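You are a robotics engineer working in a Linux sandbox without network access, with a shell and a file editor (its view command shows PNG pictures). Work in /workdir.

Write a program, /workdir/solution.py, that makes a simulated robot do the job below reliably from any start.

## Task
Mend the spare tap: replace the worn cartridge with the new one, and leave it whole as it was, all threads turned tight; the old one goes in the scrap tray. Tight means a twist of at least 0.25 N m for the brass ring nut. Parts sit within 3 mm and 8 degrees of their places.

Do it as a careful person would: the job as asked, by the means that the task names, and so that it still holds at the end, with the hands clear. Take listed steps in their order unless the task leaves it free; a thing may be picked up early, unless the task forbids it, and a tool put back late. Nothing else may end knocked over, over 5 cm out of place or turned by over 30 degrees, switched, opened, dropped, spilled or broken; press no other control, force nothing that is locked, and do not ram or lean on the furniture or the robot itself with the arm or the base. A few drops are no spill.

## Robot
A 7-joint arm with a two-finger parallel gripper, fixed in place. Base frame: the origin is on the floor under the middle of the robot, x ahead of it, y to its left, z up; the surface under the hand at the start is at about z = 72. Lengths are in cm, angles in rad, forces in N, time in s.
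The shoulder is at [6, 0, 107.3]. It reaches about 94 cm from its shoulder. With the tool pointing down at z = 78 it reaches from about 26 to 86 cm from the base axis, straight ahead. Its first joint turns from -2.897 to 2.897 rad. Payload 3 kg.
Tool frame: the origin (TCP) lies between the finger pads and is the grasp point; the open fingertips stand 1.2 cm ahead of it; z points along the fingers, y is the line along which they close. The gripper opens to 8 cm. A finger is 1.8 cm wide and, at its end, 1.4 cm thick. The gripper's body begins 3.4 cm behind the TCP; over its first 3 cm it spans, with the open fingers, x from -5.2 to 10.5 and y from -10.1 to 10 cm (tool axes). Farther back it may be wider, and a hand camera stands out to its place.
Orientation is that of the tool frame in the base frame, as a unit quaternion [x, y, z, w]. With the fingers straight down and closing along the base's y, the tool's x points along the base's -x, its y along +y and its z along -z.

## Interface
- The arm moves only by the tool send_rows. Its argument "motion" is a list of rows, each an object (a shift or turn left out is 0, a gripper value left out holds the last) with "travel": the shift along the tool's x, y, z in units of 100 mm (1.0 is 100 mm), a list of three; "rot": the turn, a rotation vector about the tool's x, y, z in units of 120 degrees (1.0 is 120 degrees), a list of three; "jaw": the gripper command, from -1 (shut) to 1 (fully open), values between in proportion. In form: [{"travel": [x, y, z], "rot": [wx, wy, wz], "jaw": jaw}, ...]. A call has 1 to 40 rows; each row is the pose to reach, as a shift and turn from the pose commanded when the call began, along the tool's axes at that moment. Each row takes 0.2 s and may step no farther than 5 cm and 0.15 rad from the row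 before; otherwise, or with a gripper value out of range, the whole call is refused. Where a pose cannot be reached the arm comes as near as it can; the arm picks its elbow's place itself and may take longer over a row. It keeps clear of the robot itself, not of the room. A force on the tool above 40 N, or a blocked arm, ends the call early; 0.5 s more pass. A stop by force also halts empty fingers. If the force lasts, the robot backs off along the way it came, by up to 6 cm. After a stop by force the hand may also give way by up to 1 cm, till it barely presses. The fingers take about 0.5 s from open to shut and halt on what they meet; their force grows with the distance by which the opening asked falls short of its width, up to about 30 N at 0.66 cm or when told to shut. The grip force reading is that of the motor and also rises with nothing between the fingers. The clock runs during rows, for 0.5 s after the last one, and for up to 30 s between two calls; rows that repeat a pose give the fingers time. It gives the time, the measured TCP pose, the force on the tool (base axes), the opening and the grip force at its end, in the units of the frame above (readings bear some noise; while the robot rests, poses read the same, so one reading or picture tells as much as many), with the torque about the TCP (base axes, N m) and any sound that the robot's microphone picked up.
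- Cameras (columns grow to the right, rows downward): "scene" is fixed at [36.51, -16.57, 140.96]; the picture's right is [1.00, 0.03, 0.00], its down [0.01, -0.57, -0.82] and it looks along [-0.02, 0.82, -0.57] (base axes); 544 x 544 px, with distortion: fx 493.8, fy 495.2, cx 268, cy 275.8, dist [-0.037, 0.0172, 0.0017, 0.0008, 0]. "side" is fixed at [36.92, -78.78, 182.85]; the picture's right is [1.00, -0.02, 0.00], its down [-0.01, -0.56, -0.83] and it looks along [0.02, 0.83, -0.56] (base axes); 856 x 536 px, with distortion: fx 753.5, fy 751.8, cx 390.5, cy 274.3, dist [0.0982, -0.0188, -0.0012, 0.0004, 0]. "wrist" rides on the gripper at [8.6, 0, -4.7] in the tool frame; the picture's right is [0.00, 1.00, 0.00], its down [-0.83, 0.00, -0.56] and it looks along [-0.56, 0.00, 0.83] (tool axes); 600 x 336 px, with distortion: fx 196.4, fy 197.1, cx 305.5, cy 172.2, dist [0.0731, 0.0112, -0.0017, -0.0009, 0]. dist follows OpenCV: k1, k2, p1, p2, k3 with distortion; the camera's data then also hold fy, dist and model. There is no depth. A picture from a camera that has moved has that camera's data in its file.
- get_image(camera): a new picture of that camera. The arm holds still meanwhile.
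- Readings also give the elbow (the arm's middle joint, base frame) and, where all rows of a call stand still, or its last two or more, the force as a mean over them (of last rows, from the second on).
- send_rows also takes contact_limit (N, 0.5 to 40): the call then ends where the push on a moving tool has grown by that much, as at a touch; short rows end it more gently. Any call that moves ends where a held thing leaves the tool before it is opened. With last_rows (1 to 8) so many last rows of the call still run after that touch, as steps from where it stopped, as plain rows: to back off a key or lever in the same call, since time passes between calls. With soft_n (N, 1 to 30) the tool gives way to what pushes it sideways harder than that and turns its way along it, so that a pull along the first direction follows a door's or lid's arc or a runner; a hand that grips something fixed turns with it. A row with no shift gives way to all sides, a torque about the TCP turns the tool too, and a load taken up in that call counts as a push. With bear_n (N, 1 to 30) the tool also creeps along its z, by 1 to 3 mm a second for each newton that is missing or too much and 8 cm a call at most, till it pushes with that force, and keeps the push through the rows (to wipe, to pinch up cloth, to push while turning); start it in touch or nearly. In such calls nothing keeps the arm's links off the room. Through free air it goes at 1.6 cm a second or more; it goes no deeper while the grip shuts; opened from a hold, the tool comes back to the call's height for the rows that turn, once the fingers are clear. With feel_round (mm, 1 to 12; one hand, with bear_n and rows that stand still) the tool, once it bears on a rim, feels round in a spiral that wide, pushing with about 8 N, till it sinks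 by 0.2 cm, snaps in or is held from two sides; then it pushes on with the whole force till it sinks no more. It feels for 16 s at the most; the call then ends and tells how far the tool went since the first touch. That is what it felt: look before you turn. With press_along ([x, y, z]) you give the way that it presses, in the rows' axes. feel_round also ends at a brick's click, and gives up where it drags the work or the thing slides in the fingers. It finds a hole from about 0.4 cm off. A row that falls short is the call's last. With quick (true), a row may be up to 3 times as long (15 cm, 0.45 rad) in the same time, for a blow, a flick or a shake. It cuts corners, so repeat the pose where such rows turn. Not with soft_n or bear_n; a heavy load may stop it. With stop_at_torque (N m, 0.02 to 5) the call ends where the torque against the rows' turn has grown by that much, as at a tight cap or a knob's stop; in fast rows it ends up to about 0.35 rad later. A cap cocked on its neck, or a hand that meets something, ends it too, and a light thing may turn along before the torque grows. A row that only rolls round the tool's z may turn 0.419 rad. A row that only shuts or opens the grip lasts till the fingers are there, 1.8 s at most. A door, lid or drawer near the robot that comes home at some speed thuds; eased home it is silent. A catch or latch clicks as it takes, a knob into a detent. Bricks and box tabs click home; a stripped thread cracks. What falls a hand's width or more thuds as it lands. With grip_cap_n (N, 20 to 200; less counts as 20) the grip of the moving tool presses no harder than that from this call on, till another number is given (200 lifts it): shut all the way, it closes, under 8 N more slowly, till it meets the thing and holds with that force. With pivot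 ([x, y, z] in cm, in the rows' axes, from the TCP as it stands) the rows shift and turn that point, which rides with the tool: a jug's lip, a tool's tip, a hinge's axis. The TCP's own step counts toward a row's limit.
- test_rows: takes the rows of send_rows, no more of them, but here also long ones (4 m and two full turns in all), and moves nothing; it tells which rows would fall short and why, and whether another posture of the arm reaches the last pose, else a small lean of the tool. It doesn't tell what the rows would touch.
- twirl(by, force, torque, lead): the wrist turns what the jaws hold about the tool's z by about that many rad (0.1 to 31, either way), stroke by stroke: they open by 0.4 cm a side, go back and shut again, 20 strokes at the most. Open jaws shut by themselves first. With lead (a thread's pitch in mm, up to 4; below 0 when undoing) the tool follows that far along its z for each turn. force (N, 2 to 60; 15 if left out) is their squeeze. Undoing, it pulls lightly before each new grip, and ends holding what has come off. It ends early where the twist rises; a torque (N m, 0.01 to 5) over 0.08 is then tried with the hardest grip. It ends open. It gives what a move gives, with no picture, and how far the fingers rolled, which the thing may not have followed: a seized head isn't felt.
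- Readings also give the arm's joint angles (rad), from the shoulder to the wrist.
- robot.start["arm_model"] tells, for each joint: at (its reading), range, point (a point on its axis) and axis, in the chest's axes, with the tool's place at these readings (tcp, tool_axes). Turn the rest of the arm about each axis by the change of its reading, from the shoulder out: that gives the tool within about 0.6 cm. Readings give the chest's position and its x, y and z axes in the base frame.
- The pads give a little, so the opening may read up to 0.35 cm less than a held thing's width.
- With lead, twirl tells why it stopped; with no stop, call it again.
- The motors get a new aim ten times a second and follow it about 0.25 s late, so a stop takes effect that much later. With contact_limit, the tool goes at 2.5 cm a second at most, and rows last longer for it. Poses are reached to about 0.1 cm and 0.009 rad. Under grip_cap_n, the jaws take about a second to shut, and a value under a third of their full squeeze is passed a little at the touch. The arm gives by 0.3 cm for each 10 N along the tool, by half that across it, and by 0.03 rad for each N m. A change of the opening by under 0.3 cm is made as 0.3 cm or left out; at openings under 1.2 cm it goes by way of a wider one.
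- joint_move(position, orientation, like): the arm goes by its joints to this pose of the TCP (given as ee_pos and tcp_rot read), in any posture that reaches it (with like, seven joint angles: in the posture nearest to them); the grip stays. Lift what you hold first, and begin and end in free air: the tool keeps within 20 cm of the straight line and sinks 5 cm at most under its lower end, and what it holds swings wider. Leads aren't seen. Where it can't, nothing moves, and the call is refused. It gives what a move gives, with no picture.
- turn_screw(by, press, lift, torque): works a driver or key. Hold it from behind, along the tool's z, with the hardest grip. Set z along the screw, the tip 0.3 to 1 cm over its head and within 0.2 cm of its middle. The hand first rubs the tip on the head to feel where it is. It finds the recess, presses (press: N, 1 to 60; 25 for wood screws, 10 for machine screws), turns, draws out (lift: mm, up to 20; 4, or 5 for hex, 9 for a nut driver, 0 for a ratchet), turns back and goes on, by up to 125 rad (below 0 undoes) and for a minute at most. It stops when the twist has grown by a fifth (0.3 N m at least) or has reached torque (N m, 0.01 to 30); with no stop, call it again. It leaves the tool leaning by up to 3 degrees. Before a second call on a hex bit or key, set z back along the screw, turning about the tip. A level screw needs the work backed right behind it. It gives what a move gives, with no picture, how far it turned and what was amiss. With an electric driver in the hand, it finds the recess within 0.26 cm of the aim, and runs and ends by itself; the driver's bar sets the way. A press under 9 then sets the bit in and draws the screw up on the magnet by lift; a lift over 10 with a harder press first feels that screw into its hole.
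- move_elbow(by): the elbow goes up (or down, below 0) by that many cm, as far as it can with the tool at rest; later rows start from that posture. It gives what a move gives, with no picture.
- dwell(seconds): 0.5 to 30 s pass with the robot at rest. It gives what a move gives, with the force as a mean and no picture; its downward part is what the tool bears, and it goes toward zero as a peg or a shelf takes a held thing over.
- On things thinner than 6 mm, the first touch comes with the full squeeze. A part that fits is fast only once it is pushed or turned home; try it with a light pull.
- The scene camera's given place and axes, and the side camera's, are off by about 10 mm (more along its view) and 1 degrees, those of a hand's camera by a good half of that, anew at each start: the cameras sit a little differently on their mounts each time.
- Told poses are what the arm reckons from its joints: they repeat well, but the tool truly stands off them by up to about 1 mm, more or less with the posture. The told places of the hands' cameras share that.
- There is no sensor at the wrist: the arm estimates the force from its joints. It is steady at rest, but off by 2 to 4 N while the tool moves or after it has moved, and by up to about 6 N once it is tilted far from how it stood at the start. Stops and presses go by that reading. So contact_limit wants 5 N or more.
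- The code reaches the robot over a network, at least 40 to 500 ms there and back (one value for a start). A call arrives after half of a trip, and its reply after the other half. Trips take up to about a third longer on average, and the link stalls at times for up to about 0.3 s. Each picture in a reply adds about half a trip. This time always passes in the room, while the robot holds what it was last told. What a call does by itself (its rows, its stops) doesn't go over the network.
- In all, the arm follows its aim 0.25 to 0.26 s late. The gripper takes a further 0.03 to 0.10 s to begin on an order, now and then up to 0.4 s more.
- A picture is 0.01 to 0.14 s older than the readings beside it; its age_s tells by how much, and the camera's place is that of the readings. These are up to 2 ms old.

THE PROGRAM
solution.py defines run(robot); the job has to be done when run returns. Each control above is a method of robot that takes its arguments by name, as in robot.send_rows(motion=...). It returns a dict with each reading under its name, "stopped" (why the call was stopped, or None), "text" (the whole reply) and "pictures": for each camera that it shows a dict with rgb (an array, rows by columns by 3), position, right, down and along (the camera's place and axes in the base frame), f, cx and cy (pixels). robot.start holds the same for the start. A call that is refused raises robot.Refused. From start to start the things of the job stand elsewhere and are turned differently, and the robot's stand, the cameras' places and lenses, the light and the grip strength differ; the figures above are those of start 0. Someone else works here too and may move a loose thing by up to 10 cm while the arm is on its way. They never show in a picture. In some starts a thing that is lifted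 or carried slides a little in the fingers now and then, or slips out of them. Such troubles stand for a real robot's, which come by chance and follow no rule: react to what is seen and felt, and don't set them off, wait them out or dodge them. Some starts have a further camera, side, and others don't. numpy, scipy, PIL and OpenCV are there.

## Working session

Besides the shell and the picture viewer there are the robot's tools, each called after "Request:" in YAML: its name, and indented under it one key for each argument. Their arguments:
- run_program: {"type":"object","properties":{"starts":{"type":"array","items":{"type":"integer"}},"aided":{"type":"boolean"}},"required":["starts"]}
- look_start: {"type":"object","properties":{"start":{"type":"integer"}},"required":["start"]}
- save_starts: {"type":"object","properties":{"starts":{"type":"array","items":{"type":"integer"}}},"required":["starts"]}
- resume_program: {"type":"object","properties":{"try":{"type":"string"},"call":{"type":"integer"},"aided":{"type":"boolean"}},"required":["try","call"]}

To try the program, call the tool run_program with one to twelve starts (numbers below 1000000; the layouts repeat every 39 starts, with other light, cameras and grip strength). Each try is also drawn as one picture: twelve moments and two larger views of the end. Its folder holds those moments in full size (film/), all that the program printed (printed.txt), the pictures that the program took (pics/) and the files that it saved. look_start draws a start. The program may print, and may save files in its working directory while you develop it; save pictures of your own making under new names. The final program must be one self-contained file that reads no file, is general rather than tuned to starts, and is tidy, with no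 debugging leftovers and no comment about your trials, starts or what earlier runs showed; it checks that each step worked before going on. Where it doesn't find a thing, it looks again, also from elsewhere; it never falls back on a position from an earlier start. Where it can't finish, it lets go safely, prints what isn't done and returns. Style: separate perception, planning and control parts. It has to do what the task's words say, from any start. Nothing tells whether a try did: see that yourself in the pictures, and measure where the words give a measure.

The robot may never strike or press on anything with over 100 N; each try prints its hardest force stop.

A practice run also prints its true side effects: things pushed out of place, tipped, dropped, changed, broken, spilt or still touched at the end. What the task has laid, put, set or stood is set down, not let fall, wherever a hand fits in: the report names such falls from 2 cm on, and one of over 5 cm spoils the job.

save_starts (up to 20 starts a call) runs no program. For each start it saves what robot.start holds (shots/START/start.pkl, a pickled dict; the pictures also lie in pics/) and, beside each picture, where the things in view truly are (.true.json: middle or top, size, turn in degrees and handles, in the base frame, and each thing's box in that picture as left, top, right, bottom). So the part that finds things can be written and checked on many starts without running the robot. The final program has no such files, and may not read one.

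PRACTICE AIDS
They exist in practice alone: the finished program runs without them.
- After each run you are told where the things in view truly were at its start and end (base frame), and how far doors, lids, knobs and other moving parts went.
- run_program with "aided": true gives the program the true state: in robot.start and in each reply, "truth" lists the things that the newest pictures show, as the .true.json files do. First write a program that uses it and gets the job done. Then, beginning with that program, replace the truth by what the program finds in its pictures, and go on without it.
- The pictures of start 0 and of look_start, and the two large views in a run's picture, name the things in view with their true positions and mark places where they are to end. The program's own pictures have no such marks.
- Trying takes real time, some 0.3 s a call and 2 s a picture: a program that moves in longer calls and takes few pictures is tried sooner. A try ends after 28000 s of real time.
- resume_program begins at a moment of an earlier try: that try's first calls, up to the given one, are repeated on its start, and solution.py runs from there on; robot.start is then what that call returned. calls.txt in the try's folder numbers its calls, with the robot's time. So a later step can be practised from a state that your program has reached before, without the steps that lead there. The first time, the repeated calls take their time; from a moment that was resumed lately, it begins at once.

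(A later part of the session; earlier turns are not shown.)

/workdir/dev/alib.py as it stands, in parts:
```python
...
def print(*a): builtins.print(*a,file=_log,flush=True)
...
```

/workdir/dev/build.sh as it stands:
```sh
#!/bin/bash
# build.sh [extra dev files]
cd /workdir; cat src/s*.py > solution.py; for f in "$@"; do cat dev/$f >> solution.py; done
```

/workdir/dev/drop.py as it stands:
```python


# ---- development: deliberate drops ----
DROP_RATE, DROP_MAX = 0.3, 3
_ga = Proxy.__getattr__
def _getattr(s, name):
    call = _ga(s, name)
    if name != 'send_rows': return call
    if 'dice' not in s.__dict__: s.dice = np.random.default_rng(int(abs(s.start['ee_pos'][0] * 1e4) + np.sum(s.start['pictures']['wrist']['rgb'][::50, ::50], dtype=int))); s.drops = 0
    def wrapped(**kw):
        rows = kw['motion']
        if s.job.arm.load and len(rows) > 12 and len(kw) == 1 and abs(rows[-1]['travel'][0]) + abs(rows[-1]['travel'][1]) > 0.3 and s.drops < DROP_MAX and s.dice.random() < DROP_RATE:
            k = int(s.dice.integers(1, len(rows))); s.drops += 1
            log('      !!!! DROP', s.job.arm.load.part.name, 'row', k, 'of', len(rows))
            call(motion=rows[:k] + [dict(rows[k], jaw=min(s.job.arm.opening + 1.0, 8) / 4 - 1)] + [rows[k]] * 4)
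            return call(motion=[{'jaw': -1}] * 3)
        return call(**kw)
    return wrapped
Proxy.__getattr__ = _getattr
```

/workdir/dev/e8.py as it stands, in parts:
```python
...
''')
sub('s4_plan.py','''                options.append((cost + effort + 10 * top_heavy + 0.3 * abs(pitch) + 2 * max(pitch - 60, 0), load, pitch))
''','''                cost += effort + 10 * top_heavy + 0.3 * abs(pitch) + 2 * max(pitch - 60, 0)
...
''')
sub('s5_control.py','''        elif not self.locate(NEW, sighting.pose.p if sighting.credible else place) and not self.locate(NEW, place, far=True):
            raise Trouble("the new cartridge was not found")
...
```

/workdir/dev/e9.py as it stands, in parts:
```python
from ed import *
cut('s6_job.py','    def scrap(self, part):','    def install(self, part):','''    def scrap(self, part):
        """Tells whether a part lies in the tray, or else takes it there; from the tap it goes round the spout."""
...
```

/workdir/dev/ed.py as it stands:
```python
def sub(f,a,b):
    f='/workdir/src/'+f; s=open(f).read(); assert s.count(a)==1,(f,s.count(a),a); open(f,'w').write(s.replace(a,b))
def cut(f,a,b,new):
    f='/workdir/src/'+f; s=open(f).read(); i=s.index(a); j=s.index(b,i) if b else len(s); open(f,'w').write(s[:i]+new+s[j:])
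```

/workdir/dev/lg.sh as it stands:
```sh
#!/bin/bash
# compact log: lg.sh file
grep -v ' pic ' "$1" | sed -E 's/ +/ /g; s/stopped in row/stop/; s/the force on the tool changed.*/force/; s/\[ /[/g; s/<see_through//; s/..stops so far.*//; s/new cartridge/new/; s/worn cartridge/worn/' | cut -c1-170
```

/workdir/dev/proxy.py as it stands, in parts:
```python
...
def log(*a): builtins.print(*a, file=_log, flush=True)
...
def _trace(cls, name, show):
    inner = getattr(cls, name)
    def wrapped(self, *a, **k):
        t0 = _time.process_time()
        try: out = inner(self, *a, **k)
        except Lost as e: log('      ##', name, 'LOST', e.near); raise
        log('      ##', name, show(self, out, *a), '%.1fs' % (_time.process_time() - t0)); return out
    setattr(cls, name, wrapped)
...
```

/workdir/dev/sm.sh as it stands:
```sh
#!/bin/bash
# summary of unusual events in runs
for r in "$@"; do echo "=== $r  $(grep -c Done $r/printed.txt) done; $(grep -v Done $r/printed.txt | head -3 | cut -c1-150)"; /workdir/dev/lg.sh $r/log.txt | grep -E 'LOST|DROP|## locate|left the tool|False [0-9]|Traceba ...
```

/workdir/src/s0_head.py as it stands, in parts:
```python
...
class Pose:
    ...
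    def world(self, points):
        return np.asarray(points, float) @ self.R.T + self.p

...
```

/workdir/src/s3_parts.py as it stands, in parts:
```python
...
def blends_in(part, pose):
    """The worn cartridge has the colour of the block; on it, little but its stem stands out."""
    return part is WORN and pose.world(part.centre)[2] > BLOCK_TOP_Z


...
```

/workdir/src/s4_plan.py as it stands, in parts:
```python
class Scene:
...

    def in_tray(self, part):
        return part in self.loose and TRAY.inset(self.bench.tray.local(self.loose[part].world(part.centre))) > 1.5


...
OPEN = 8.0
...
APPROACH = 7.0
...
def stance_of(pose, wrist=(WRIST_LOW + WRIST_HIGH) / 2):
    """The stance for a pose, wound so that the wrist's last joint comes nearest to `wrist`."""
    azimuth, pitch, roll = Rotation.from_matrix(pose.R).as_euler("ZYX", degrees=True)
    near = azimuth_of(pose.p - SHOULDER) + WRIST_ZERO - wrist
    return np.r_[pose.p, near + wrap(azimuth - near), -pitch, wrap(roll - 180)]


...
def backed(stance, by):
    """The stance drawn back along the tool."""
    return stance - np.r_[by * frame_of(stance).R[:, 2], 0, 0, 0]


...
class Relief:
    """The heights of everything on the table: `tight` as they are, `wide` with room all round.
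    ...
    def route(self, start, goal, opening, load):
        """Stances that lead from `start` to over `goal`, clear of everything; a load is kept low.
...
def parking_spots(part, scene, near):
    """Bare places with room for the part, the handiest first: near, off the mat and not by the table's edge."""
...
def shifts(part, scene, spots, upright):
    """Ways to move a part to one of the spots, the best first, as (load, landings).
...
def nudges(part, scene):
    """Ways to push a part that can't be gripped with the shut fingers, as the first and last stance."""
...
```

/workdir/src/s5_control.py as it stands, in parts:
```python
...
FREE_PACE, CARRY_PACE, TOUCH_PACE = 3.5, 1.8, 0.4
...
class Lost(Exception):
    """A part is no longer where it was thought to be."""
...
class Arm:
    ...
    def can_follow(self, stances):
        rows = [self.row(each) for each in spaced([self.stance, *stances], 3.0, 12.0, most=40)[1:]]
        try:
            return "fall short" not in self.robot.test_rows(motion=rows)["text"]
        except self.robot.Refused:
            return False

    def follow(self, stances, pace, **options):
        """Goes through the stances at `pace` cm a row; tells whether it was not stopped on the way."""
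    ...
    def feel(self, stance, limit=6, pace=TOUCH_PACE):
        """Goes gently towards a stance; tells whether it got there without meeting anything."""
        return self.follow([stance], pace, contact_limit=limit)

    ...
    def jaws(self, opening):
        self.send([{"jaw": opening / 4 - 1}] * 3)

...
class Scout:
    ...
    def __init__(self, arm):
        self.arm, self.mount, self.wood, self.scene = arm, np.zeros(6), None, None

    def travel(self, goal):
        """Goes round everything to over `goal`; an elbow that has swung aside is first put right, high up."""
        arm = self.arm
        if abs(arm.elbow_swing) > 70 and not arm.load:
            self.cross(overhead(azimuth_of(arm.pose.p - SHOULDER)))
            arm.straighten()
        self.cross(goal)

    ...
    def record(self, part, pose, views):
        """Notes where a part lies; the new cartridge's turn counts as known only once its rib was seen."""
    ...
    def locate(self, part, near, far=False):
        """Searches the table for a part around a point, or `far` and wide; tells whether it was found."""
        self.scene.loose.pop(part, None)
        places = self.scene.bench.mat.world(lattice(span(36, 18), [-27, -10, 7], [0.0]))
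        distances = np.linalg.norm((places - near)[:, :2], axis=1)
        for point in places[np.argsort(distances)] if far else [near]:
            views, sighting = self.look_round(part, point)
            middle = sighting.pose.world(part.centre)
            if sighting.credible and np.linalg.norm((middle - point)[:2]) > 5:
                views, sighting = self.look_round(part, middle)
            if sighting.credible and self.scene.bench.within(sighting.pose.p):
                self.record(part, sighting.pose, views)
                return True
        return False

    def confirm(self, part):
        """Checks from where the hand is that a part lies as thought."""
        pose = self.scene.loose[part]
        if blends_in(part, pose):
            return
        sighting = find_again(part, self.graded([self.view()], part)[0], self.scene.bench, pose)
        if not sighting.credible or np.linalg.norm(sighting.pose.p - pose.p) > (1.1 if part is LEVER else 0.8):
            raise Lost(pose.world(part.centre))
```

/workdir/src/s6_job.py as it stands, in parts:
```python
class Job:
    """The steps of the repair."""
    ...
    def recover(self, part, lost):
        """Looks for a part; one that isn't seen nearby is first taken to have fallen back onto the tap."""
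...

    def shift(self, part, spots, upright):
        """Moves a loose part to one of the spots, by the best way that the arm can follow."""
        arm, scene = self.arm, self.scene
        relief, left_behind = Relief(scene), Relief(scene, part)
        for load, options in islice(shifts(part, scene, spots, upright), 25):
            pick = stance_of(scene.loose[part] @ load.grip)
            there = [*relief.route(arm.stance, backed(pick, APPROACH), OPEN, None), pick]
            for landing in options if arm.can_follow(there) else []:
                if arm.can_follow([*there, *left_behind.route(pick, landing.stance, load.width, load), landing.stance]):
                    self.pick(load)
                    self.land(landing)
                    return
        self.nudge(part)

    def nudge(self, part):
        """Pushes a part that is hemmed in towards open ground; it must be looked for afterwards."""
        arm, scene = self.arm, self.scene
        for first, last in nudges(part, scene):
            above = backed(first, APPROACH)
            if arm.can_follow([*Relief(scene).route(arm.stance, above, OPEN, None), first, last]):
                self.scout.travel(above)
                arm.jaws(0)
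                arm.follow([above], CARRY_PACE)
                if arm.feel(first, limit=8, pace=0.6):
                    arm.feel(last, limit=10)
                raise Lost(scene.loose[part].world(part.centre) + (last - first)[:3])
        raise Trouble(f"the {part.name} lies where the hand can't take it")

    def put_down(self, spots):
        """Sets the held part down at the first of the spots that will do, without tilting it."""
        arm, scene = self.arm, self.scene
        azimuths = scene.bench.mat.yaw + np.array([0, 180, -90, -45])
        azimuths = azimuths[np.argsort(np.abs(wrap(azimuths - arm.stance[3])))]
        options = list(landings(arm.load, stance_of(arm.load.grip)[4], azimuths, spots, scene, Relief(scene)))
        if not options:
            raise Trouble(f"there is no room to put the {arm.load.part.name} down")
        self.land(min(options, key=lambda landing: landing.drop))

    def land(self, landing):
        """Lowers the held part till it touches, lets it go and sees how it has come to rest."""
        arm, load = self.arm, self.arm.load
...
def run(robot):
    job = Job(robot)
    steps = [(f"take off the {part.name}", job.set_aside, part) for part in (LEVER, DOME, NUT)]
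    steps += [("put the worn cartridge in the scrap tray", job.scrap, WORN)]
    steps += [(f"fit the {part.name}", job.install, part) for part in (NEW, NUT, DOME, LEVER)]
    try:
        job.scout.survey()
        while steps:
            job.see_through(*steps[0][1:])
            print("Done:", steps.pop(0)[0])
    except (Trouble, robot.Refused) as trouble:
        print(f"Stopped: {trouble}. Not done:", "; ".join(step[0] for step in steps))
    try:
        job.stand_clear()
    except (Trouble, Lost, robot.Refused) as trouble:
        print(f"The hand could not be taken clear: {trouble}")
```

```bash
cd /workdir; dev/sm.sh runs/039_start60 runs/039_start88 runs/039_start89 runs/039_start87 runs/039_start92 | cut -c1-140
```

```text
=== runs/039_start60  6 done; Stopped: the dome would not go where it should. Not done: fit the dome; fit the lever
 ## locate new at [-14.03 -2.52 0.01] yaw -156 tilt 0 | err [0.02 -0.04 -0.04] yaw 1 tilt 0 rib True 4.4s
 ## scrap ======== worn False 1.6s
 !!!! DROP dome row 14 of 22
 ## locate dome at [-4.5 -16.47 1.66] yaw -49 tilt 177 | err [-0.09 -0.04 0.06] yaw -0 tilt 180 rib True 8.7s
 ## locate dome at [-6.81 -19.39 1.64] yaw 23 tilt 178 | err [0.03 -0.08 0.04] yaw -0 tilt 180 rib True 3.9s
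 ## confirm LOST [22.13 51.52 73.34]
 ## locate dome at [-6.82 -19.41 1.6 ] yaw -88 tilt 179 | err [-0.01 -0.04 0. ] yaw -0 tilt 180 rib True 3.9s
 ## confirm LOST [22.09 51.56 73.3 ]
 ## locate dome at [-6.79 -19.39 1.62] yaw 28 tilt 178 | err [-0. -0.11 0.02] yaw -0 tilt 180 rib True 4.3s
 ## confirm LOST [22.1 51.49 73.32]
 ## locate dome at [-6.78 -19.43 1.59] yaw 2 tilt 179 | err [-0. -0.09 -0.01] yaw -0 tilt 180 rib True 4.0s
 ## confirm LOST [22.1 51.51 73.29]
 ## locate dome at [-6.75 -19.35 1.68] yaw -106 tilt 176 | err [-0.03 -0.04 0.09] yaw -0 tilt 180 rib True 4.1s
 ## confirm LOST [22.07 51.56 73.39]
 ## locate dome at [-6.75 -19.35 1.67] yaw -132 tilt 177 | err [-0.03 -0.06 0.07] yaw -0 tilt 180 rib True 3.9s
 ## locate dome at [-5.15 -17.61 1.62] yaw -14 tilt 178 | err [0.02 -0.12 0.02] yaw -0 tilt 180 rib True 8.3s
 ## confirm LOST [24.52 51.58 73.32]
 ## locate dome at [-5.2 -17.58 1.62] yaw -67 tilt 178 | err [0.02 -0.06 0.03] yaw -0 tilt 180 rib True 4.0s
 ## locate dome at [-8.55 -20.46 1.56] yaw -77 tilt 180 | err [-0.01 0.03 -0.04] yaw -0 tilt 180 rib True 4.4s
 ## confirm LOST [20.09 52.03 73.26]
 ## locate dome at [-8.52 -20.52 1.62] yaw 41 tilt 178 | err [0.01 -0.04 0.02] yaw 0 tilt 180 rib True 4.0s
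 ## confirm LOST [20.11 51.96 73.32]
 ## locate dome at [-8.58 -20.49 1.59] yaw -59 tilt 179 | err [-0.02 0.02 -0.01] yaw -0 tilt 180 rib True 3.9s
 ## confirm LOST [20.08 52.02 73.29]
 ## locate dome at [-8.52 -20.5 1.58] yaw 53 tilt 179 | err [0. -0.03 -0.02] yaw 0 tilt 180 rib True 4.1s
 ## confirm LOST [20.1 51.97 73.28]
 ## locate dome at [-8.55 -20.48 1.61] yaw 5 tilt 178 | err [-0.01 -0.03 0.01] yaw -0 tilt 180 rib True 3.9s
=== runs/039_start88  2 done; Stopped: the ring nut lies where the hand can't take it. Not done: take off the ring nut; put the worn cartrid
 !!!! DROP lever row 9 of 21
 ## locate lever at [0.28 -10.35 0. ] yaw -45 tilt 0 | err [0.1 -0.09 -0.05] yaw -1 tilt 0 rib True 8.4s
 ## locate lever at [-8.31 -10.3 0. ] yaw -45 tilt 0 | err [0.02 -0.11 -0.05] yaw -0 tilt 0 rib True 7.9s
 !!!! DROP dome row 19 of 23
 ## locate dome at [2.09 -15.9 -0.99] yaw 0 tilt 0 | err [-0.04 -0.05 0.01] yaw 0 tilt 0 rib True 4.0s
 !!!! DROP ring nut row 14 of 25
 ## locate ring nut at [2.15 -5.69 4.5 ] yaw 0 tilt 0 | err [0.11 0.05 -0.05] yaw 0 tilt 0 rib True 3.1s
 ## confirm LOST [55.81 51.35 78.45]
 ## locate ring nut at [2.14 -5.68 4.5 ] yaw 0 tilt 0 | err [0.1 0.06 -0.05] yaw 0 tilt 0 rib True 2.9s
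111 t297 travel<land<shift n21 [2.06 -5.71 87.3 ] [225 -30 0] q3 -4 q7 -8 F[0 1 -1] w 0.00 off[10.76 -2.16 8.38] tilt 175 stop 5: the held t
 ## locate ring nut at [4.17 -10.59 2.12] yaw -61 tilt 175 | err [0.09 0.01 0.17] yaw 0 tilt 180 rib True 5.9s
 ## locate ring nut at [1.61 -10.34 2.35] yaw 74 tilt 168 | err [0.08 0.05 0.42] yaw 0 tilt 180 rib True 3.4s
=== runs/039_start89  5 done; Stopped: the ring nut lies where the hand can't take it. Not done: fit the ring nut; fit the dome; fit the lev
 ## locate new at [-14.5 -2.07 0.01] yaw 40 tilt 0 | err [0.14 0.04 -0.04] yaw 0 tilt 0 rib True 4.6s
 25 t65 travel<land<put_down n21 [-0.06 -17.07 76.91] [315 0 0] q3 19 q7 -56 F[1 1 -1] w 0.00 off[0.83 -0.59 3.11] tilt 0 stop 19: the held 
 ## locate lever at [1.07 -16.93 -0.99] yaw -37 tilt 0 | err [0.27 -0.11 -0.04] yaw 0 tilt 0 rib True 9.3s
 !!!! DROP ring nut row 5 of 26
 ## locate ring nut at [4.84 -9.43 2.64] yaw 131 tilt 159 | err [0.33 0.15 0.25] yaw -0 tilt 15 rib True 2.8s
 ## confirm LOST [40.83 53.75 74.75]
 ## locate ring nut at [4.67 -10. 0.01] yaw 0 tilt 0 | err [0.09 0.05 -0.54] yaw 0 tilt 15 rib True 3.0s
 !!!! DROP worn row 3 of 13
 ## locate worn at [13.48 -13.5 1.72] yaw 120 tilt 89 | err [0.19 0.12 0.01] yaw 88 tilt 90 rib True 7.9s
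 ## locate worn at [14.86 -15.32 0.66] yaw 109 tilt 71 | err [0.25 0.13 -0.1 ] yaw 11 tilt 69 rib True 4.7s
 ## locate worn at [24.53 -6.87 2.15] yaw -179 tilt 90 | err [0.15 0.09 0.01] yaw -89 tilt 90 rib True 4.1s
 ## confirm LOST [40.59 53.65 73.96]
 ## locate ring nut at [5.96 -9.66 3.04] yaw -66 tilt 121 | err [0.55 0.06 1.05] yaw 0 tilt 15 rib True 2.9s
=== runs/039_start87  8 done; 
 !!!! DROP ring nut row 21 of 27
 ## locate ring nut at [19.4 -17.31 -0.99] yaw 0 tilt 0 | err [0.04 0.08 -0.04] yaw -0 tilt 0 rib True 2.9s
 ## scrap ======== worn False 1.5s
 !!!! DROP lever row 18 of 21
 ## locate lever not loose rib True 7.8s
 ## locate lever not loose rib True 7.5s
 ## locate lever at [13.91 -19.79 2.5 ] yaw -3 tilt 176 | err [0.18 0.06 0. ] yaw 1 tilt 175 rib True 44.8s
 ## confirm LOST [36.63 29.58 73.51]
 ## locate lever at [13.82 -19.88 2.5 ] yaw -2 tilt 175 | err [0.05 0.11 -0. ] yaw 2 tilt 175 rib True 7.3s
 ## locate lever at [14.44 -18.28 2.5 ] yaw 53 tilt 171 | err [0.06 0.11 -0.1 ] yaw -0 tilt 169 rib True 7.5s
 ## locate lever at [-15.34 -10.84 2.38] yaw -94 tilt 95 | err [-0.03 0.18 0.05] yaw 2 tilt 90 rib True 7.5s
 ## locate lever at [-8.4 -22.36 2.5 ] yaw 178 tilt 176 | err [0.04 0.07 -0. ] yaw -0 tilt 175 rib True 7.5s
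 ## confirm LOST [18.79 43.53 73.51]
 ## locate lever at [-8.31 -22.46 2.5 ] yaw 177 tilt 176 | err [0.03 0. -0.01] yaw -1 tilt 175 rib True 7.5s
401 t856 travel<land<shift n31 [-8.25 -22.56 76.4 ] [222 -12 -1] q3 163 q7 60 F[-1 4 -1] w 4.34 off[0.48 -0.19 -0.15] tilt 160 ['out of reac
 !!!! DROP lever row 27 of 28
 ## locate lever at [-6.69 -19.41 2.5 ] yaw -53 tilt 176 | err [-0.11 0.3 -0. ] yaw 0 tilt 175 rib True 7.8s
 ## locate lever at [-12.2 -21.47 1.2 ] yaw -121 tilt 90 | err [0.14 -0.04 0.04] yaw 0 tilt 90 rib True 8.1s
 ## locate lever at [-13.63 -23.26 -0.99] yaw -149 tilt 0 | err [0.02 0.04 -0.04] yaw 0 tilt 0 rib True 7.8s
=== runs/039_start92  8 done; 
 ## locate new at [-18.21 -2.7 0.01] yaw 122 tilt 0 | err [0.02 -0.11 -0.04] yaw 1 tilt 0 rib True 5.1s
 ## scrap ======== worn False 1.4s
 ## locate new at [-18.99 -6.52 0.01] yaw 90 tilt 0 | err [-0.02 -0.07 -0.04] yaw 1 tilt 0 rib True 4.3s
 ## confirm LOST [22.28 75.93 75.21]
 ## locate new at [-12.2 -7.61 0.01] yaw 90 tilt 0 | err [0.01 -0.06 -0.04] yaw 1 tilt 0 rib True 8.1s
 !!!! DROP new row 1 of 27
 ## locate new at [-12.22 -7.59 0.01] yaw 90 tilt 0 | err [0.04 -0.15 -0.04] yaw 1 tilt 0 rib True 4.3s
 !!!! DROP new row 21 of 27
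 ## locate new at [-14.02 -5.71 1.79] yaw -106 tilt 91 | err [0.01 -0.09 -0.05] yaw 93 tilt 90 rib False 8.2s
 ## locate new at [-16.61 -9.6 1.75] yaw -90 tilt 90 | err [0.03 -0.12 -0.05] yaw 90 tilt 90 rib False 4.1s
 ## locate new at [21.43 -27.32 -0.99] yaw -164 tilt 0 | err [0.02 -0.07 -0.04] yaw 1 tilt 0 rib True 4.6s
 !!!! DROP new row 17 of 28
 ## locate new at [6.65 -8.29 0.01] yaw -144 tilt 0 | err [-0.01 -0.15 -0.04] yaw 0 tilt 0 rib True 4.5s
 ## locate new at [21.83 -19.64 -0.99] yaw -152 tilt 0 | err [0.01 -0.05 -0.04] yaw -2 tilt 0 rib True 4.4s
400 t816 travel<insert<install n21 [-0.19 -16.4 77.75] [315 0 0] q3 22 q7 -50 F[-1 -1 0] w 0.00 off[-0.22 -1.65 4.46] tilt 12 stop 4: the he
 ## locate lever at [-0.07 -17.14 -0.99] yaw -15 tilt 0 | err [0.09 -0.15 -0.04] yaw 0 tilt 0 rib True 7.6s
```

```bash
cd /workdir && dev/lg.sh runs/039_start60/log.txt | awk '/DROP dome/{f=1} f' | head -75 | cut -c1-150
```

```text
 !!!! DROP dome row 14 of 22
189 t413 travel<insert<install n19 [-3.82 -6.93 89.88] [225 0 0] q3 10 q7 24 F[0 -2 -2] w 6.42 off[9.53 0.76 16.01] tilt 180 ['heard: thud']
190 t414 travel<insert<install n3 [-3.82 -6.93 89.88] [225 0 0] q3 10 q7 24 F[0 -2 -2] w 0.00 off[9.53 0.76 16.01] tilt 180 
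 ## install LOST [33.03 58.21 89.88]
191 t416 withdraw<recover n5 [-3.78 -6.88 96.88] [225 0 0] q3 11 q7 23 F[0 -1 -1] w 0.00 
192 t418 jaws<withdraw<recover n3 [-3.78 -6.89 96.87] [225 0 0] q3 11 q7 23 F[0 -1 -1] w 7.98 
193 t421 travel<look_round<locate n10 [-3.86 -6.97 95.51] [165 0 0] q3 3 q7 81 F[0 -1 -1] w 7.98 
195 t426 travel<look_round<locate n19 [-3.8 -6.9 95.49] [285 0 0] q3 19 q7 -34 F[-1 -2 -2] w 7.98 
197 t431 travel<look_round<locate n19 [-3.8 -6.95 95.48] [405 0 0] q3 38 q7 -147 F[0 -1 -1] w 7.98 
 ## look_round support 15.2 tilt 180 4.3s
199 t437 travel<look_round<locate n4 [-4.54 -16.43 95.53] [409 0 0] q3 45 q7 -151 F[-1 -2 0] w 7.98 
201 t443 travel<look_round<locate n19 [-4.56 -16.53 95.55] [289 0 0] q3 31 q7 -34 F[-1 0 0] w 7.98 
203 t448 travel<look_round<locate n19 [-4.39 -16.52 95.39] [169 0 0] q3 20 q7 83 F[0 -1 -1] w 7.98 
 ## look_round support 16.3 tilt 177 4.4s
 ## locate dome at [-4.5 -16.47 1.66] yaw -49 tilt 177 | err [-0.09 -0.04 0.06] yaw -0 tilt 180 rib True 8.7s
205 test every row is in reach 
206 test every row is in reach 
207 t459 travel<pick<shift n20 [-3.59 -17.93 80.68] [250 -13 -3] q3 14 q7 9 F[1 -1 1] w 7.98 
208 t461 pick<shift<set_aside n2 [-3.48 -17.79 80.64] [250 -14 -3] q3 15 q7 9 F[-1 -1 -1] w 7.98 
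 ## find_again support 7.7 moved [-0.01 -0.08 0. ]
 ## confirm dome at [-4.5 -16.47 1.66] yaw -49 tilt 177 | err [-0.09 -0.04 0.06] yaw -0 tilt 180 0.4s
210 t463 pick<shift<set_aside n3 [-3.97 -17.19 77.2 ] [250 -13 -3] q3 10 q7 10 F[0 -1 0] w 7.98 
 ## find_again support 4.5 moved [0.16 0.01 0. ]
 ## confirm dome at [-4.5 -16.47 1.66] yaw -49 tilt 177 | err [-0.09 -0.04 0.06] yaw -0 tilt 180 0.4s
212 t466 feel<pick<shift n7 [-4.58 -16.53 73.8 ] [250 -13 -3] q3 7 q7 11 F[0 -2 -1] w 7.98 
213 t467 jaws<close_on<pick n3 [-4.56 -16.53 73.79] [251 -13 -3] q3 8 q7 11 F[0 -1 -1] w 5.47 
214 t474 travel<land<shift n29 [-11.36 -19.62 78.46] [330 75 0] q3 5 q7 -28 F[-1 -5 -2] w 5.47 off[-0.08 0.04 -0.08] tilt 92 
215 t476 feel<land<shift n8 [-11.31 -19.67 75.98] [330 75 0] q3 5 q7 -27 F[-1 -6 -1] w 5.47 off[-0.1 0.07 -0.06] tilt 92 
216 t478 jaws<let_go<land n3 [-11.3 -19.68 75.98] [330 75 0] q3 5 q7 -27 F[-1 -6 0] w 7.94 
 ## set_aside LOST [19.11 54.31 76.01]
 ## install LOST [19.11 54.31 76.01]
217 t479 withdraw<recover n5 [-17.8 -21.51 77.81] [330 75 0] q3 6 q7 -30 F[-1 -6 -1] w 7.94 
218 t488 travel<look_round<locate n38 [-10.87 -19.56 89.97] [176 0 0] q3 3 q7 81 F[-1 -1 -1] w 7.94 
220 t493 travel<look_round<locate n19 [-10.89 -19.48 90.01] [296 0 0] q3 19 q7 -34 F[0 -2 0] w 7.94 
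222 t498 travel<look_round<locate n19 [-10.82 -19.62 89.96] [416 0 0] q3 36 q7 -147 F[-1 -2 -1] w 7.94 
 ## look_round support 16.9 tilt 178 3.9s
 ## locate dome at [-6.81 -19.39 1.64] yaw 23 tilt 178 | err [0.03 -0.08 0.04] yaw -0 tilt 180 rib True 3.9s
224 test every row is in reach 
225 test every row is in reach 
226 t508 travel<pick<shift n17 [-4.97 -17.73 80.33] [353 -20 -1] q3 27 q7 -116 F[-1 1 -1] w 7.94 
227 t509 pick<shift<set_aside n2 [-4.9 -17.79 80.41] [352 -20 -1] q3 27 q7 -116 F[0 0 -2] w 7.94 
 ## find_again support 5.9 moved [0.13 0.03 0. ]
 ## confirm dome at [-6.81 -19.39 1.64] yaw 23 tilt 178 | err [0.03 -0.08 0.04] yaw -0 tilt 180 0.4s
229 t511 pick<shift<set_aside n3 [-5.77 -18.54 77.33] [353 -20 -1] q3 26 q7 -116 F[-1 1 0] w 7.94 
 ## find_again support 0.4 moved [-0.39 0.21 0. ]
 ## confirm LOST [22.13 51.52 73.34]
 ## set_aside LOST [22.13 51.52 73.34]
 ## install LOST [22.13 51.52 73.34]
231 t513 withdraw<recover n5 [-3.89 -16.89 83.96] [353 -20 -1] q3 29 q7 -117 F[-2 0 -1] w 7.94 
232 t517 travel<look_round<locate n16 [-6.75 -19.39 95.46] [413 0 0] q3 39 q7 -155 F[1 -2 -2] w 7.94 
234 t522 travel<look_round<locate n19 [-6.77 -19.33 95.49] [293 0 0] q3 29 q7 -36 F[-1 0 -1] w 7.94 
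236 t527 travel<look_round<locate n19 [-6.79 -19.37 95.52] [172 0 0] q3 21 q7 83 F[-1 -2 0] w 7.94 
 ## look_round support 16.2 tilt 179 3.9s
 ## locate dome at [-6.82 -19.41 1.6 ] yaw -88 tilt 179 | err [-0.01 -0.04 0. ] yaw -0 tilt 180 rib True 3.9s
238 test every row is in reach 
239 test every row is in reach 
240 t538 travel<pick<shift n24 [-4.86 -21.44 80.2 ] [272 -23 1] q3 33 q7 -61 F[0 -1 -1] w 7.94 
241 t540 pick<shift<set_aside n2 [-4.87 -21.46 80.11] [272 -24 1] q3 34 q7 -61 F[1 -1 0] w 7.94 
 ## find_again support 3.2 moved [0.12 0.34 0. ]
 ## confirm dome at [-6.82 -19.41 1.6 ] yaw -88 tilt 179 | err [-0.01 -0.04 0. ] yaw -0 tilt 180 0.4s
243 t542 pick<shift<set_aside n3 [-5.77 -20.43 77.29] [272 -23 1] q3 31 q7 -61 F[0 -1 0] w 7.94 
 ## find_again support -2.5 moved [0.56 1.08 0. ]
 ## confirm LOST [22.09 51.56 73.3 ]
 ## set_aside LOST [22.09 51.56 73.3 ]
 ## install LOST [22.09 51.56 73.3 ]
245 t544 withdraw<recover n5 [-3.79 -22.42 83.65] [272 -23 1] q3 36 q7 -58 F[0 -1 0] w 7.94 
246 t550 travel<look_round<locate n28 [-6.87 -19.38 95.58] [413 0 0] q3 39 q7 -154 F[0 -1 -2] w 7.94 
248 t555 travel<look_round<locate n19 [-6.78 -19.38 95.47] [293 0 0] q3 29 q7 -36 F[0 0 -1] w 7.94 
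250 t560 travel<look_round<locate n19 [-6.82 -19.32 95.56] [173 0 0] q3 21 q7 83 F[0 -1 -1] w 7.94 
 ## look_round support 16.2 tilt 178 4.3s
 ## locate dome at [-6.79 -19.39 1.62] yaw 28 tilt 178 | err [-0. -0.11 0.02] yaw -0 tilt 180 rib True 4.3s
252 test every row is in reach 
253 test every row is in reach 
254 t572 travel<pick<shift n22 [-5.07 -21.31 80.23] [268 -21 0] q3 20 q7 -30 F[0 -1 0] w 7.94 
255 t573 pick<shift<set_aside n2 [-5.11 -21.19 80.37] [268 -21 0] q3 19 q7 -30 F[0 0 0] w 7.94 
```

```bash
cd /workdir && for r in runs/03[0-9]_start*; do [ -f $r/log.txt ] && dev/lg.sh $r/log.txt | awk -v r=$r '/## locate (dome|ring)/{ match($0,/locate (dome|ring)/); w=substr($0,RSTART+7,4); match($0,/tilt [0-9]+ rib/); t=substr($0,RSTART+5,RLENGTH-9); if (rel!="") {print r, w, "from", prev, "released", rel, "->", t}; prev=t; rel=""} /## locate (lever|worn|new)/{rel=""} /feel<land<shift/{match($0,/tilt [0-9]+/); rel=substr($0,RSTART+5,RLENGTH-5)} /## confirm/{if(!/LOST/) rel=""}'; done
```

```text
runs/036_start63 ring from 159 released 92 -> 90
runs/036_start63 ring from 90 released 165 -> 180
runs/036_start63 ring from 180 released 90 -> 90
runs/036_start63 ring from 180 released 90 -> 90
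runs/036_start63 ring from 90 released 14 -> 0
runs/036_start64 ring from 180 released 99 -> 90
runs/036_start64 ring from 90 released 15 -> 0
runs/036_start65 dome from 167 released 172 -> 180
runs/036_start65 dome from 180 released 90 -> 90
runs/036_start65 dome from 90 released 6 -> 0
runs/039_start60 dome from 180 released 92 -> 180
runs/039_start60 dome from 180 released 86 -> 180
runs/039_start60 dome from 180 released 92 -> 180
runs/039_start86 dome from 90 released 90 -> 90
runs/039_start86 dome from 90 released 5 -> 0
runs/039_start91 dome from 180 released 89 -> 180
runs/039_start91 dome from 180 released 93 -> 90
runs/039_start91 dome from 90 released 20 -> 0
```

```bash
cd /workdir && dev/lg.sh runs/039_start88/log.txt | awk '/DROP ring/{f=1} f' | grep -v 'look_round<\|find_again' | cut -c1-150 | head -60
```

```text
 !!!! DROP ring nut row 14 of 25
 78 t228 travel<land<put_down n19 [3.24 -5.58 92.82] [336 0 0] q3 9 q7 -107 F[-1 -1 -2] w 5.81 off[-1.04 -0.18 13.58] tilt 0 ['heard: thud']
 79 t229 travel<land<put_down n3 [3.23 -5.58 92.82] [336 0 0] q3 9 q7 -107 F[-1 -1 -2] w 0.00 off[-1.03 -0.18 13.58] tilt 0 
 ## set_aside LOST [56.64 50.66 92.82]
 80 t231 withdraw<recover n5 [3.26 -5.6 99.75] [336 0 0] q3 10 q7 -107 F[-1 0 -1] w 0.00 
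 81 t233 jaws<withdraw<recover n3 [3.27 -5.59 99.75] [336 0 0] q3 10 q7 -107 F[-1 0 -1] w 7.99 
 ## look_round support 12.8 tilt 0 3.1s
 ## locate ring nut at [2.15 -5.69 4.5 ] yaw 0 tilt 0 | err [0.11 0.05 -0.05] yaw 0 tilt 0 rib True 3.1s
 88 test every row is in reach 
 89 test every row is in reach 
 90 t256 travel<pick<shift n20 [2.12 -9.21 85.24] [225 -30 0] q3 -2 q7 -9 F[1 -1 -1] w 7.99 
 91 t257 pick<shift<set_aside n2 [2.15 -9.21 85.12] [225 -30 0] q3 -2 q7 -9 F[1 -1 -1] w 7.99 
 ## confirm ring nut at [2.15 -5.69 4.5 ] yaw 0 tilt 0 | err [0.11 0.05 -0.05] yaw 0 tilt 0 0.3s
 93 t259 pick<shift<set_aside n3 [2.23 -7.39 82.1 ] [225 -30 0] q3 -2 q7 -9 F[0 -1 -1] w 7.99 
 ## confirm LOST [55.81 51.35 78.45]
 ## set_aside LOST [55.81 51.35 78.45]
 95 t261 withdraw<recover n5 [2.25 -10.91 88.16] [225 -30 0] q3 -3 q7 -8 F[1 0 1] w 7.99 
 ## look_round support 12.3 tilt 0 2.9s
 ## locate ring nut at [2.14 -5.68 4.5 ] yaw 0 tilt 0 | err [0.1 0.06 -0.05] yaw 0 tilt 0 rib True 2.9s
102 test every row is in reach 
103 test every row is in reach 
104 t288 travel<pick<shift n32 [2.05 -9.2 85.17] [225 -30 -1] q3 -2 q7 -10 F[0 0 -1] w 7.99 
105 t289 pick<shift<set_aside n2 [2.15 -9.14 85.18] [225 -30 0] q3 -3 q7 -10 F[1 0 -1] w 7.99 
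 ## confirm ring nut at [2.14 -5.68 4.5 ] yaw 0 tilt 0 | err [0.1 0.06 -0.05] yaw 0 tilt 0 0.3s
107 t291 pick<shift<set_aside n3 [2.18 -7.42 82.05] [225 -30 0] q3 -2 q7 -9 F[1 -2 -1] w 7.99 
 ## confirm ring nut at [2.14 -5.68 4.5 ] yaw 0 tilt 0 | err [0.1 0.06 -0.05] yaw 0 tilt 0 0.3s
109 t294 feel<pick<shift n7 [2.13 -5.69 79.12] [225 -30 0] q3 -1 q7 -9 F[0 0 -1] w 7.99 
110 t295 jaws<close_on<pick n3 [2.14 -5.68 79.13] [225 -30 0] q3 -1 q7 -9 F[0 0 -1] w 4.81 
111 t297 travel<land<shift n21 [2.06 -5.71 87.3 ] [225 -30 0] q3 -4 q7 -8 F[0 1 -1] w 0.00 off[10.76 -2.16 8.38] tilt 175 stop 5: the held thing left 
 ## set_aside LOST [55.72 51.4 87.3 ]
112 t298 withdraw<recover n5 [2.08 -9.22 93.4 ] [225 -30 0] q3 -6 q7 -7 F[2 -1 -2] w 0.00 
113 t300 jaws<withdraw<recover n3 [2.08 -9.23 93.39] [225 -30 0] q3 -6 q7 -7 F[2 -1 -1] w 7.96 
 ## look_round support 10.7 tilt 173 2.9s
 ## look_round support 12.3 tilt 175 3.0s
 ## locate ring nut at [4.17 -10.59 2.12] yaw -61 tilt 175 | err [0.09 0.01 0.17] yaw 0 tilt 180 rib True 5.9s
126 test every row is in reach 
127 t346 travel<nudge<shift n17 [8.96 -10.7 81.34] [225 0 0] q3 -6 q7 -9 F[0 -2 -1] w 7.96 
128 t348 jaws<nudge<shift n3 [8.94 -10.7 81.36] [225 0 0] q3 -6 q7 -9 F[0 -2 -1] w 0.00 
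129 t349 nudge<shift<set_aside n2 [8.94 -10.7 81.36] [225 0 0] q3 -6 q7 -9 F[1 -2 0] w 0.00 
130 t353 feel<nudge<shift n13 [9.04 -10.68 74.43] [225 0 0] q3 -6 q7 -9 F[0 0 0] w 0.00 
131 t355 feel<nudge<shift n10 [5.42 -10.68 74.43] [225 0 0] q3 -5 q7 -6 F[-1 -2 -1] w 0.00 
 ## set_aside LOST [51.21 48.88 74.17]
132 t357 withdraw<recover n5 [5.5 -10.63 81.43] [225 0 0] q3 -6 q7 -5 F[-2 -1 -1] w 0.00 
133 t359 jaws<withdraw<recover n3 [5.51 -10.63 81.42] [225 0 0] q3 -6 q7 -6 F[-2 -2 -1] w 7.99 
 ## look_round support 3.2 tilt 168 3.4s
 ## locate ring nut at [1.61 -10.34 2.35] yaw 74 tilt 168 | err [0.08 0.05 0.42] yaw 0 tilt 180 rib True 3.4s
140 t390 jaws<let_go<stand_clear n3 [0.69 -10.68 95.51] [387 0 0] q3 20 q7 -153 F[-1 0 -1] w 7.99 
141 t392 withdraw<stand_clear<run n5 [0.64 -10.69 102.52] [387 0 0] q3 21 q7 -154 F[0 0 -2] w 7.99 
142 t398 travel<stand_clear<run n25 [0.06 -14.08 105.02] [225 0 0] q3 3 q7 3 F[0 1 -1] w 7.99 
{'name': 'chrome lever', 'centre': [47.5, 52.2, 75.2], 'size': [12.5, 4.4, 4.3], 'yaw': -60.0, 'tilt': 0, 'foot_top_z': [73.0, 77.3]}
{'name': 'chrome dome', 'centre': [48.4, 44.1, 73.3], 'size': [5.5, 5.5, 2.6], 'yaw': -45.0, 'tilt': 0, 'foot_top_z': [72.0, 74.6]}
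{'name': 'brass ring nut', 'centre': [52.0, 48.2, 74.0], 'size': [4.9, 4.9, 1.9], 'yaw': -90.0, 'tilt': 180, 'foot_top_z': [73.0, 74.9]}
{'name': 'worn', 'centre': [58.2, 56.8, 85.7], 'size': [3.5, 3.7, 6.9], 'yaw': -45.0, 'tilt': 0, 'foot_top_z': [82.2, 89.1]}
{'name': 'new', 'centre': [44.9, 64.6, 76.5], 'size': [3.5, 3.7, 6.9], 'yaw': -5.0, 'tilt': 0, 'foot_top_z': [73.0, 79.9]}
{'name': 'spare tap', 'centre': [62.0, 53.2, 79.3], 'size': [23.5, 12.0, 12.6], 'yaw': -45.0, 'tilt': 0, 'foot_top_z': [73.0, 85.6]}
```

```bash
cd /workdir/dev && cat > e10.py <<'EOF'
from ed import *
cut('s6_job.py','    def shift(self, part, spots, upright):','    def put_down(self, spots):','''    def shift(self, part, spots, upright):
        """Moves a loose part to one of the spots; for one that is hemmed in, room is made and it is found anew."""
        if not self.carry(part, spots, upright):
            middle = self.scene.loose[part].world(part.centre)
            if not self.clear_round(part):
                middle = middle + self.nudge(part)
            raise Lost(middle)

    def carry(self, part, spots, upright):
        """Takes a part to one of the spots by the best way that the arm can follow; tells whether there was one."""
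        arm, scene = self.arm, self.scene
        relief, left_behind = Relief(scene), Relief(scene, part)
        for load, options in islice(shifts(part, scene, spots, upright), 25):
            pick = stance_of(scene.loose[part] @ load.grip)
            there = [*relief.route(arm.stance, backed(pick, APPROACH), OPEN, None), pick]
            for landing in options if arm.can_follow(there) else []:
                if arm.can_follow([*there, *left_behind.route(pick, landing.stance, load.width, load), landing.stance]):
                    self.pick(load)
                    self.land(landing)
                    return True
        return False

    def clear_round(self, part):
        """Carries off another part that lies close to this one; tells whether any was tried."""
        middle = self.scene.loose[part].world(part.centre)
        for other in self.scene.neighbours(part):
            spots = [spot for spot in parking_spots(other, self.scene, middle) if np.linalg.norm(spot - middle) > 16]
            try:
                if self.carry(other, spots, upright=True):
                    return True
            except Lost as lost:
                self.recover(other, lost)
                return True
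        return False

    def nudge(self, part):
        """Pushes a part towards open ground with the shut fingers, if there is a way; gives the push."""
        arm, scene = self.arm, self.scene
        for first, last in nudges(part, scene):
            above = backed(first, APPROACH)
            if arm.can_follow([*Relief(scene).route(arm.stance, above, OPEN, None), first, last]):
                self.scout.travel(above)
                arm.jaws(0)
                arm.follow([above], CARRY_PACE)
                if arm.feel(first, limit=8, pace=0.6):
                    arm.feel(last, limit=10)
                return (last - first)[:3]
        return np.zeros(3)

''')
sub('s4_plan.py','''    def in_tray(self, part):
''','''    def neighbours(self, part):
        """The other parts that lie within a hand's reach of this one, outside the tray."""
        middle = self.loose[part].world(part.centre)
        return [other for other, pose in self.loose.items() if other is not part and not self.in_tray(other)
                and np.linalg.norm((pose.world(other.coarse.points) - middle)[:, :2], axis=1).min() < 7]

    def in_tray(self, part):
''')
sub('s5_control.py','''        self.arm, self.mount, self.wood, self.scene = arm, np.zeros(6), None, None
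''','''        self.arm, self.mount, self.wood, self.scene = arm, np.zeros(6), None, None
        self.found_unmoved = None
''')
sub('s5_control.py','''        self.scene.loose.pop(part, None)
''','''        before = self.scene.loose.pop(part, None)
''')
sub('s5_control.py','''                self.record(part, sighting.pose, views)
                return True
''','''                self.record(part, sighting.pose, views)
                if before and np.linalg.norm(before.p - sighting.pose.p) < 0.5:
                    self.found_unmoved = self.scene.loose[part]
                return True
''')
sub('s5_control.py','''        """Checks from where the hand is that a part lies as thought."""
        pose = self.scene.loose[part]
        if blends_in(part, pose):
''','''        """Checks from where the hand is that a part lies as thought, unless a single view can't be trusted to."""
        pose = self.scene.loose[part]
        if blends_in(part, pose) or pose is self.found_unmoved:
''')
sub('s6_job.py','''    except (Trouble, robot.Refused) as trouble:
        print(f"Stopped''','''    except Exception as trouble:
        print(f"Stopped''')
EOF
python e10.py; cd ..; dev/build.sh; python dev/unused.py; grep -n "Trouble, Lost" src/s6_job.py
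```

```text
def run
1628 lines
283:            except (Trouble, Lost):
306:    except (Trouble, Lost, robot.Refused) as trouble:
```

```bash
cd /workdir && cat >> dev/proxy.py <<'EOF'
_st = Job.see_through
def _see_through(self, *a):
    try: return _st(self, *a)
    except Trouble: raise
    except Exception: log(traceback.format_exc()); raise
Job.see_through = _see_through
_trace(Job, 'clear_round', lambda s, o, part: '%s %s LOST?' % (part.name, o))
EOF
dev/build.sh proxy.py drop.py
```

```text
(no output)
```

Request:
run_program:
  starts: [60,88,89]
  aided: true

```text
start 60: the program ran to its end; ended at 887 s after 318 calls; force stops 0; side effects: none; picture: runs/040_start60/film.png
truly, at the start (base frame, cm): new cartridge middle [28.9, 68.5, 76.5], turned -67.0 degrees; chrome dome middle [40.7, 60.5, 85.5], turned -45.0 degrees; chrome lever middle [43.5, 57.6, 89.0], turned -45.0 degrees; scrap tray top [51.6, 41.0, 73.4], turned -45.0 degrees
truly, at the end (base frame, cm): new cartridge middle [40.6, 60.4, 85.7], turned -46.0 degrees; chrome dome middle [40.6, 60.5, 85.5], turned -45.0 degrees; chrome lever middle [39.7, 49.4, 75.2], turned -45.0 degrees; worn cartridge middle [51.4, 40.9, 76.9], turned 0.0 degrees; scrap tray top [51.6, 41.0, 73.4], turned -45.0 degrees; spare tap middle [44.3, 56.8, 79.3], turned -45.0 degrees; green work board middle [42.1, 59.0, 72.5], turned -45.0 degrees; scrap tray middle [51.6, 41.0, 74.1], turned -45.0 degrees
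Done: take off the lever
Done: take off the dome
Done: take off the ring nut
Done: put the worn cartridge in the scrap tray
Done: fit the new cartridge
Done: fit the ring nut
Done: fit the dome
Stopped: the lever would not go where it should. Not done: fit the lever

start 88: the program ran to its end; ended at 635 s after 271 calls; force stops 0; side effects: none; picture: runs/040_start88/film.png
truly, at the start (base frame, cm): new cartridge middle [44.9, 64.6, 76.5], turned -5.0 degrees; chrome dome middle [58.3, 56.9, 85.5], turned -45.0 degrees; chrome lever middle [61.2, 54.0, 89.0], turned -45.0 degrees; scrap tray top [69.3, 37.5, 73.4], turned -45.0 degrees
truly, at the end (base frame, cm): new cartridge middle [58.2, 56.9, 85.7], turned -45.0 degrees; chrome dome middle [58.2, 56.9, 85.5], turned 180.0 degrees; chrome lever middle [61.1, 54.1, 89.0], turned -45.0 degrees; worn cartridge middle [69.2, 37.4, 76.9], turned 0.0 degrees; scrap tray top [69.3, 37.5, 73.4], turned -45.0 degrees; spare tap middle [61.9, 53.2, 79.3], turned -45.0 degrees; green work board middle [59.7, 55.5, 72.5], turned -45.0 degrees; scrap tray middle [69.3, 37.5, 74.1], turned -45.0 degrees
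Done: take off the lever
Done: take off the dome
Done: take off the ring nut
Done: put the worn cartridge in the scrap tray
Done: fit the new cartridge
Done: fit the ring nut
Done: fit the dome
Done: fit the lever

start 89: the program ran to its end; ended at 654 s after 244 calls; force stops 0; side effects: tap worn was dropped, not set down; picture: runs/040_start89/film.png
truly, at the start (base frame, cm): new cartridge middle [32.5, 72.8, 76.5], turned 130.0 degrees; chrome dome middle [44.2, 64.0, 85.5], turned -45.0 degrees; chrome lever middle [47.1, 61.1, 89.0], turned -45.0 degrees; scrap tray top [55.2, 44.5, 73.4], turned -45.0 degrees
truly, at the end (base frame, cm): new cartridge middle [46.1, 34.7, 75.5], turned 104.0 degrees; brass ring nut middle [15.0, 65.8, 73.0], turned -89.0 degrees; chrome dome middle [22.7, 58.0, 73.3], turned -45.0 degrees; chrome lever middle [33.5, 47.4, 74.2], turned -45.0 degrees; worn cartridge middle [39.6, 74.9, 74.7], turned -180.0 degrees; scrap tray top [55.2, 44.6, 73.4], turned -45.0 degrees; spare tap middle [47.9, 60.3, 79.3], turned -45.0 degrees; green work board middle [45.6, 62.6, 72.5], turned -45.0 degrees; scrap tray middle [55.2, 44.6, 74.1], turned -45.0 degrees
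Done: take off the lever
Done: take off the dome
Done: take off the ring nut
Stopped: the worn cartridge would not go where it should. Not done: put the worn cartridge in the scrap tray; fit the new cartridge; fit the ring nut; fit the dome; fit the lever
```

```bash
cd /workdir && dev/sm.sh runs/040_start60 runs/040_start89 | cut -c1-140 | head -60
```

```text
=== runs/040_start60  7 done; Stopped: the lever would not go where it should. Not done: fit the lever
 ## locate new at [-14.03 -2.52 0.01] yaw -156 tilt 0 | err [0.02 -0.05 -0.04] yaw 1 tilt 0 rib True 3.9s
 ## scrap ======== worn False 1.3s
 !!!! DROP lever row 13 of 21
 ## locate lever at [0.22 -8.76 0.01] yaw -43 tilt 0 | err [0.21 -0.34 -0.04] yaw 1 tilt 0 rib True 6.3s
 ## clear_round lever False LOST? 0.0s
 ## locate lever at [0.71 -8.69 0.01] yaw -44 tilt 0 | err [0.09 -0.24 -0.04] yaw 0 tilt 0 rib True 6.1s
 ## clear_round lever False LOST? 0.0s
 ## locate lever at [1.85 -8.63 0.01] yaw -45 tilt 0 | err [0.16 -0.28 -0.04] yaw -0 tilt 0 rib True 7.0s
 ## clear_round lever False LOST? 0.0s
 ## locate lever at [3.39 -8.57 0.01] yaw -45 tilt 0 | err [0.2 -0.33 -0.04] yaw -0 tilt 0 rib True 7.3s
 ## clear_round lever False LOST? 0.0s
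 ## locate lever at [3.25 -8.6 0.01] yaw -44 tilt 0 | err [0.11 -0.22 -0.04] yaw 1 tilt 0 rib True 6.5s
 ## clear_round lever False LOST? 0.0s
 ## locate lever at [3.23 -8.62 0.01] yaw -44 tilt 0 | err [0.09 -0.22 -0.04] yaw 1 tilt 0 rib True 6.1s
 ## clear_round lever False LOST? 0.0s
 ## locate lever at [3.25 -8.64 0.01] yaw -44 tilt 0 | err [0.09 -0.24 -0.04] yaw 1 tilt 0 rib True 7.4s
 ## clear_round lever False LOST? 0.0s
 ## locate lever at [3.33 -8.61 0.01] yaw -44 tilt 0 | err [0.16 -0.28 -0.04] yaw 1 tilt 0 rib True 5.5s
 ## clear_round lever False LOST? 0.0s
 ## locate lever at [3.22 -8.64 0.01] yaw -44 tilt 0 | err [0.06 -0.22 -0.04] yaw 1 tilt 0 rib True 6.7s
 ## clear_round lever False LOST? 0.0s
 ## locate lever at [3.2 -8.62 0.01] yaw -44 tilt 0 | err [0.07 -0.19 -0.04] yaw 1 tilt 0 rib True 7.3s
 ## clear_round lever False LOST? 0.0s
 ## locate lever at [3.29 -8.6 0.01] yaw -45 tilt 0 | err [0.13 -0.26 -0.04] yaw 0 tilt 0 rib True 7.3s
 ## clear_round lever False LOST? 0.0s
 ## locate lever at [3.23 -8.6 0.01] yaw -44 tilt 0 | err [0.1 -0.21 -0.04] yaw 1 tilt 0 rib True 7.1s
 ## clear_round lever False LOST? 0.0s
 ## locate lever at [3.36 -8.67 0.01] yaw -44 tilt 0 | err [0.16 -0.32 -0.04] yaw 1 tilt 0 rib True 6.3s
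 ## clear_round lever False LOST? 0.0s
 ## locate lever at [3.19 -8.64 0.01] yaw -44 tilt 0 | err [0.05 -0.19 -0.04] yaw 1 tilt 0 rib True 6.8s
=== runs/040_start89  3 done; Stopped: the worn cartridge would not go where it should. Not done: put the worn cartridge in the scrap tray; 
 ## locate new at [-14.5 -2.06 0.01] yaw 40 tilt 0 | err [0.15 0.06 -0.04] yaw 0 tilt 0 rib True 4.0s
 !!!! DROP worn row 3 of 17
 ## locate worn at [-10.36 -2.26 1.86] yaw 161 tilt 92 | err [0.05 0.05 0. ] yaw 94 tilt 90 rib True 7.1s
 ## locate new at [21.99 -19.53 -0.99] yaw 14 tilt 0 | err [0.14 0.05 -0.04] yaw 0 tilt 0 rib True 2.9s
 ## clear_round worn True LOST? 4.5s
 ## locate worn at [-10.19 -2.2 1.88] yaw 159 tilt 92 | err [0. 0.1 -0.02] yaw 92 tilt 90 rib True 3.2s
 ## clear_round worn False LOST? 0.0s
 ## locate worn at [-10.81 0.12 1.8 ] yaw 156 tilt 91 | err [-0.02 0.15 -0.02] yaw 89 tilt 90 rib True 2.8s
 ## clear_round worn False LOST? 0.0s
 ## locate worn at [-8.5 1.95 1.75] yaw 180 tilt 90 | err [-0.02 0. -0.02] yaw 90 tilt 90 rib True 2.6s
 ## clear_round worn False LOST? 0.0s
 ## locate worn at [-8.47 1.99 1.83] yaw -179 tilt 91 | err [0.02 0.01 -0.02] yaw 91 tilt 90 rib True 2.8s
 ## clear_round worn False LOST? 0.0s
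 ## locate worn at [-8.53 1.96 1.86] yaw -179 tilt 92 | err [-0.01 0.03 -0.02] yaw 91 tilt 90 rib True 3.0s
 ## clear_round worn False LOST? 0.0s
 ## locate worn at [-8.51 1.99 1.82] yaw -178 tilt 91 | err [0.01 0.04 -0.04] yaw 92 tilt 90 rib True 3.2s
 ## clear_round worn False LOST? 0.0s
 ## locate worn at [-8.49 1.98 1.83] yaw -179 tilt 91 | err [0.02 0.02 -0.02] yaw 91 tilt 90 rib True 3.0s
 ## clear_round worn False LOST? 0.0s
 ## locate worn at [-8.45 2.04 1.78] yaw -179 tilt 91 | err [0.04 0.04 -0.02] yaw 91 tilt 90 rib True 3.0s
 ## clear_round worn False LOST? 0.0s
 ## locate worn at [-8.47 2.02 1.92] yaw -177 tilt 93 | err [0.02 0.02 -0.02] yaw 93 tilt 90 rib True 3.3s
 ## clear_round worn False LOST? 0.0s
 ## locate worn at [-8.51 2.04 1.82] yaw -178 tilt 91 | err [0.01 0.07 -0.03] yaw 92 tilt 90 rib True 2.9s
 ## clear_round worn False LOST? 0.0s
 ## locate worn at [-8.51 1.97 1.78] yaw 180 tilt 91 | err [-0.01 0.03 -0. ] yaw 90 tilt 90 rib True 3.8s
 ## clear_round worn False LOST? 0.0s
 ## locate worn at [-8.54 1.92 1.84] yaw -178 tilt 92 | err [-0.01 0.01 -0.03] yaw 92 tilt 90 rib True 3.9s
```

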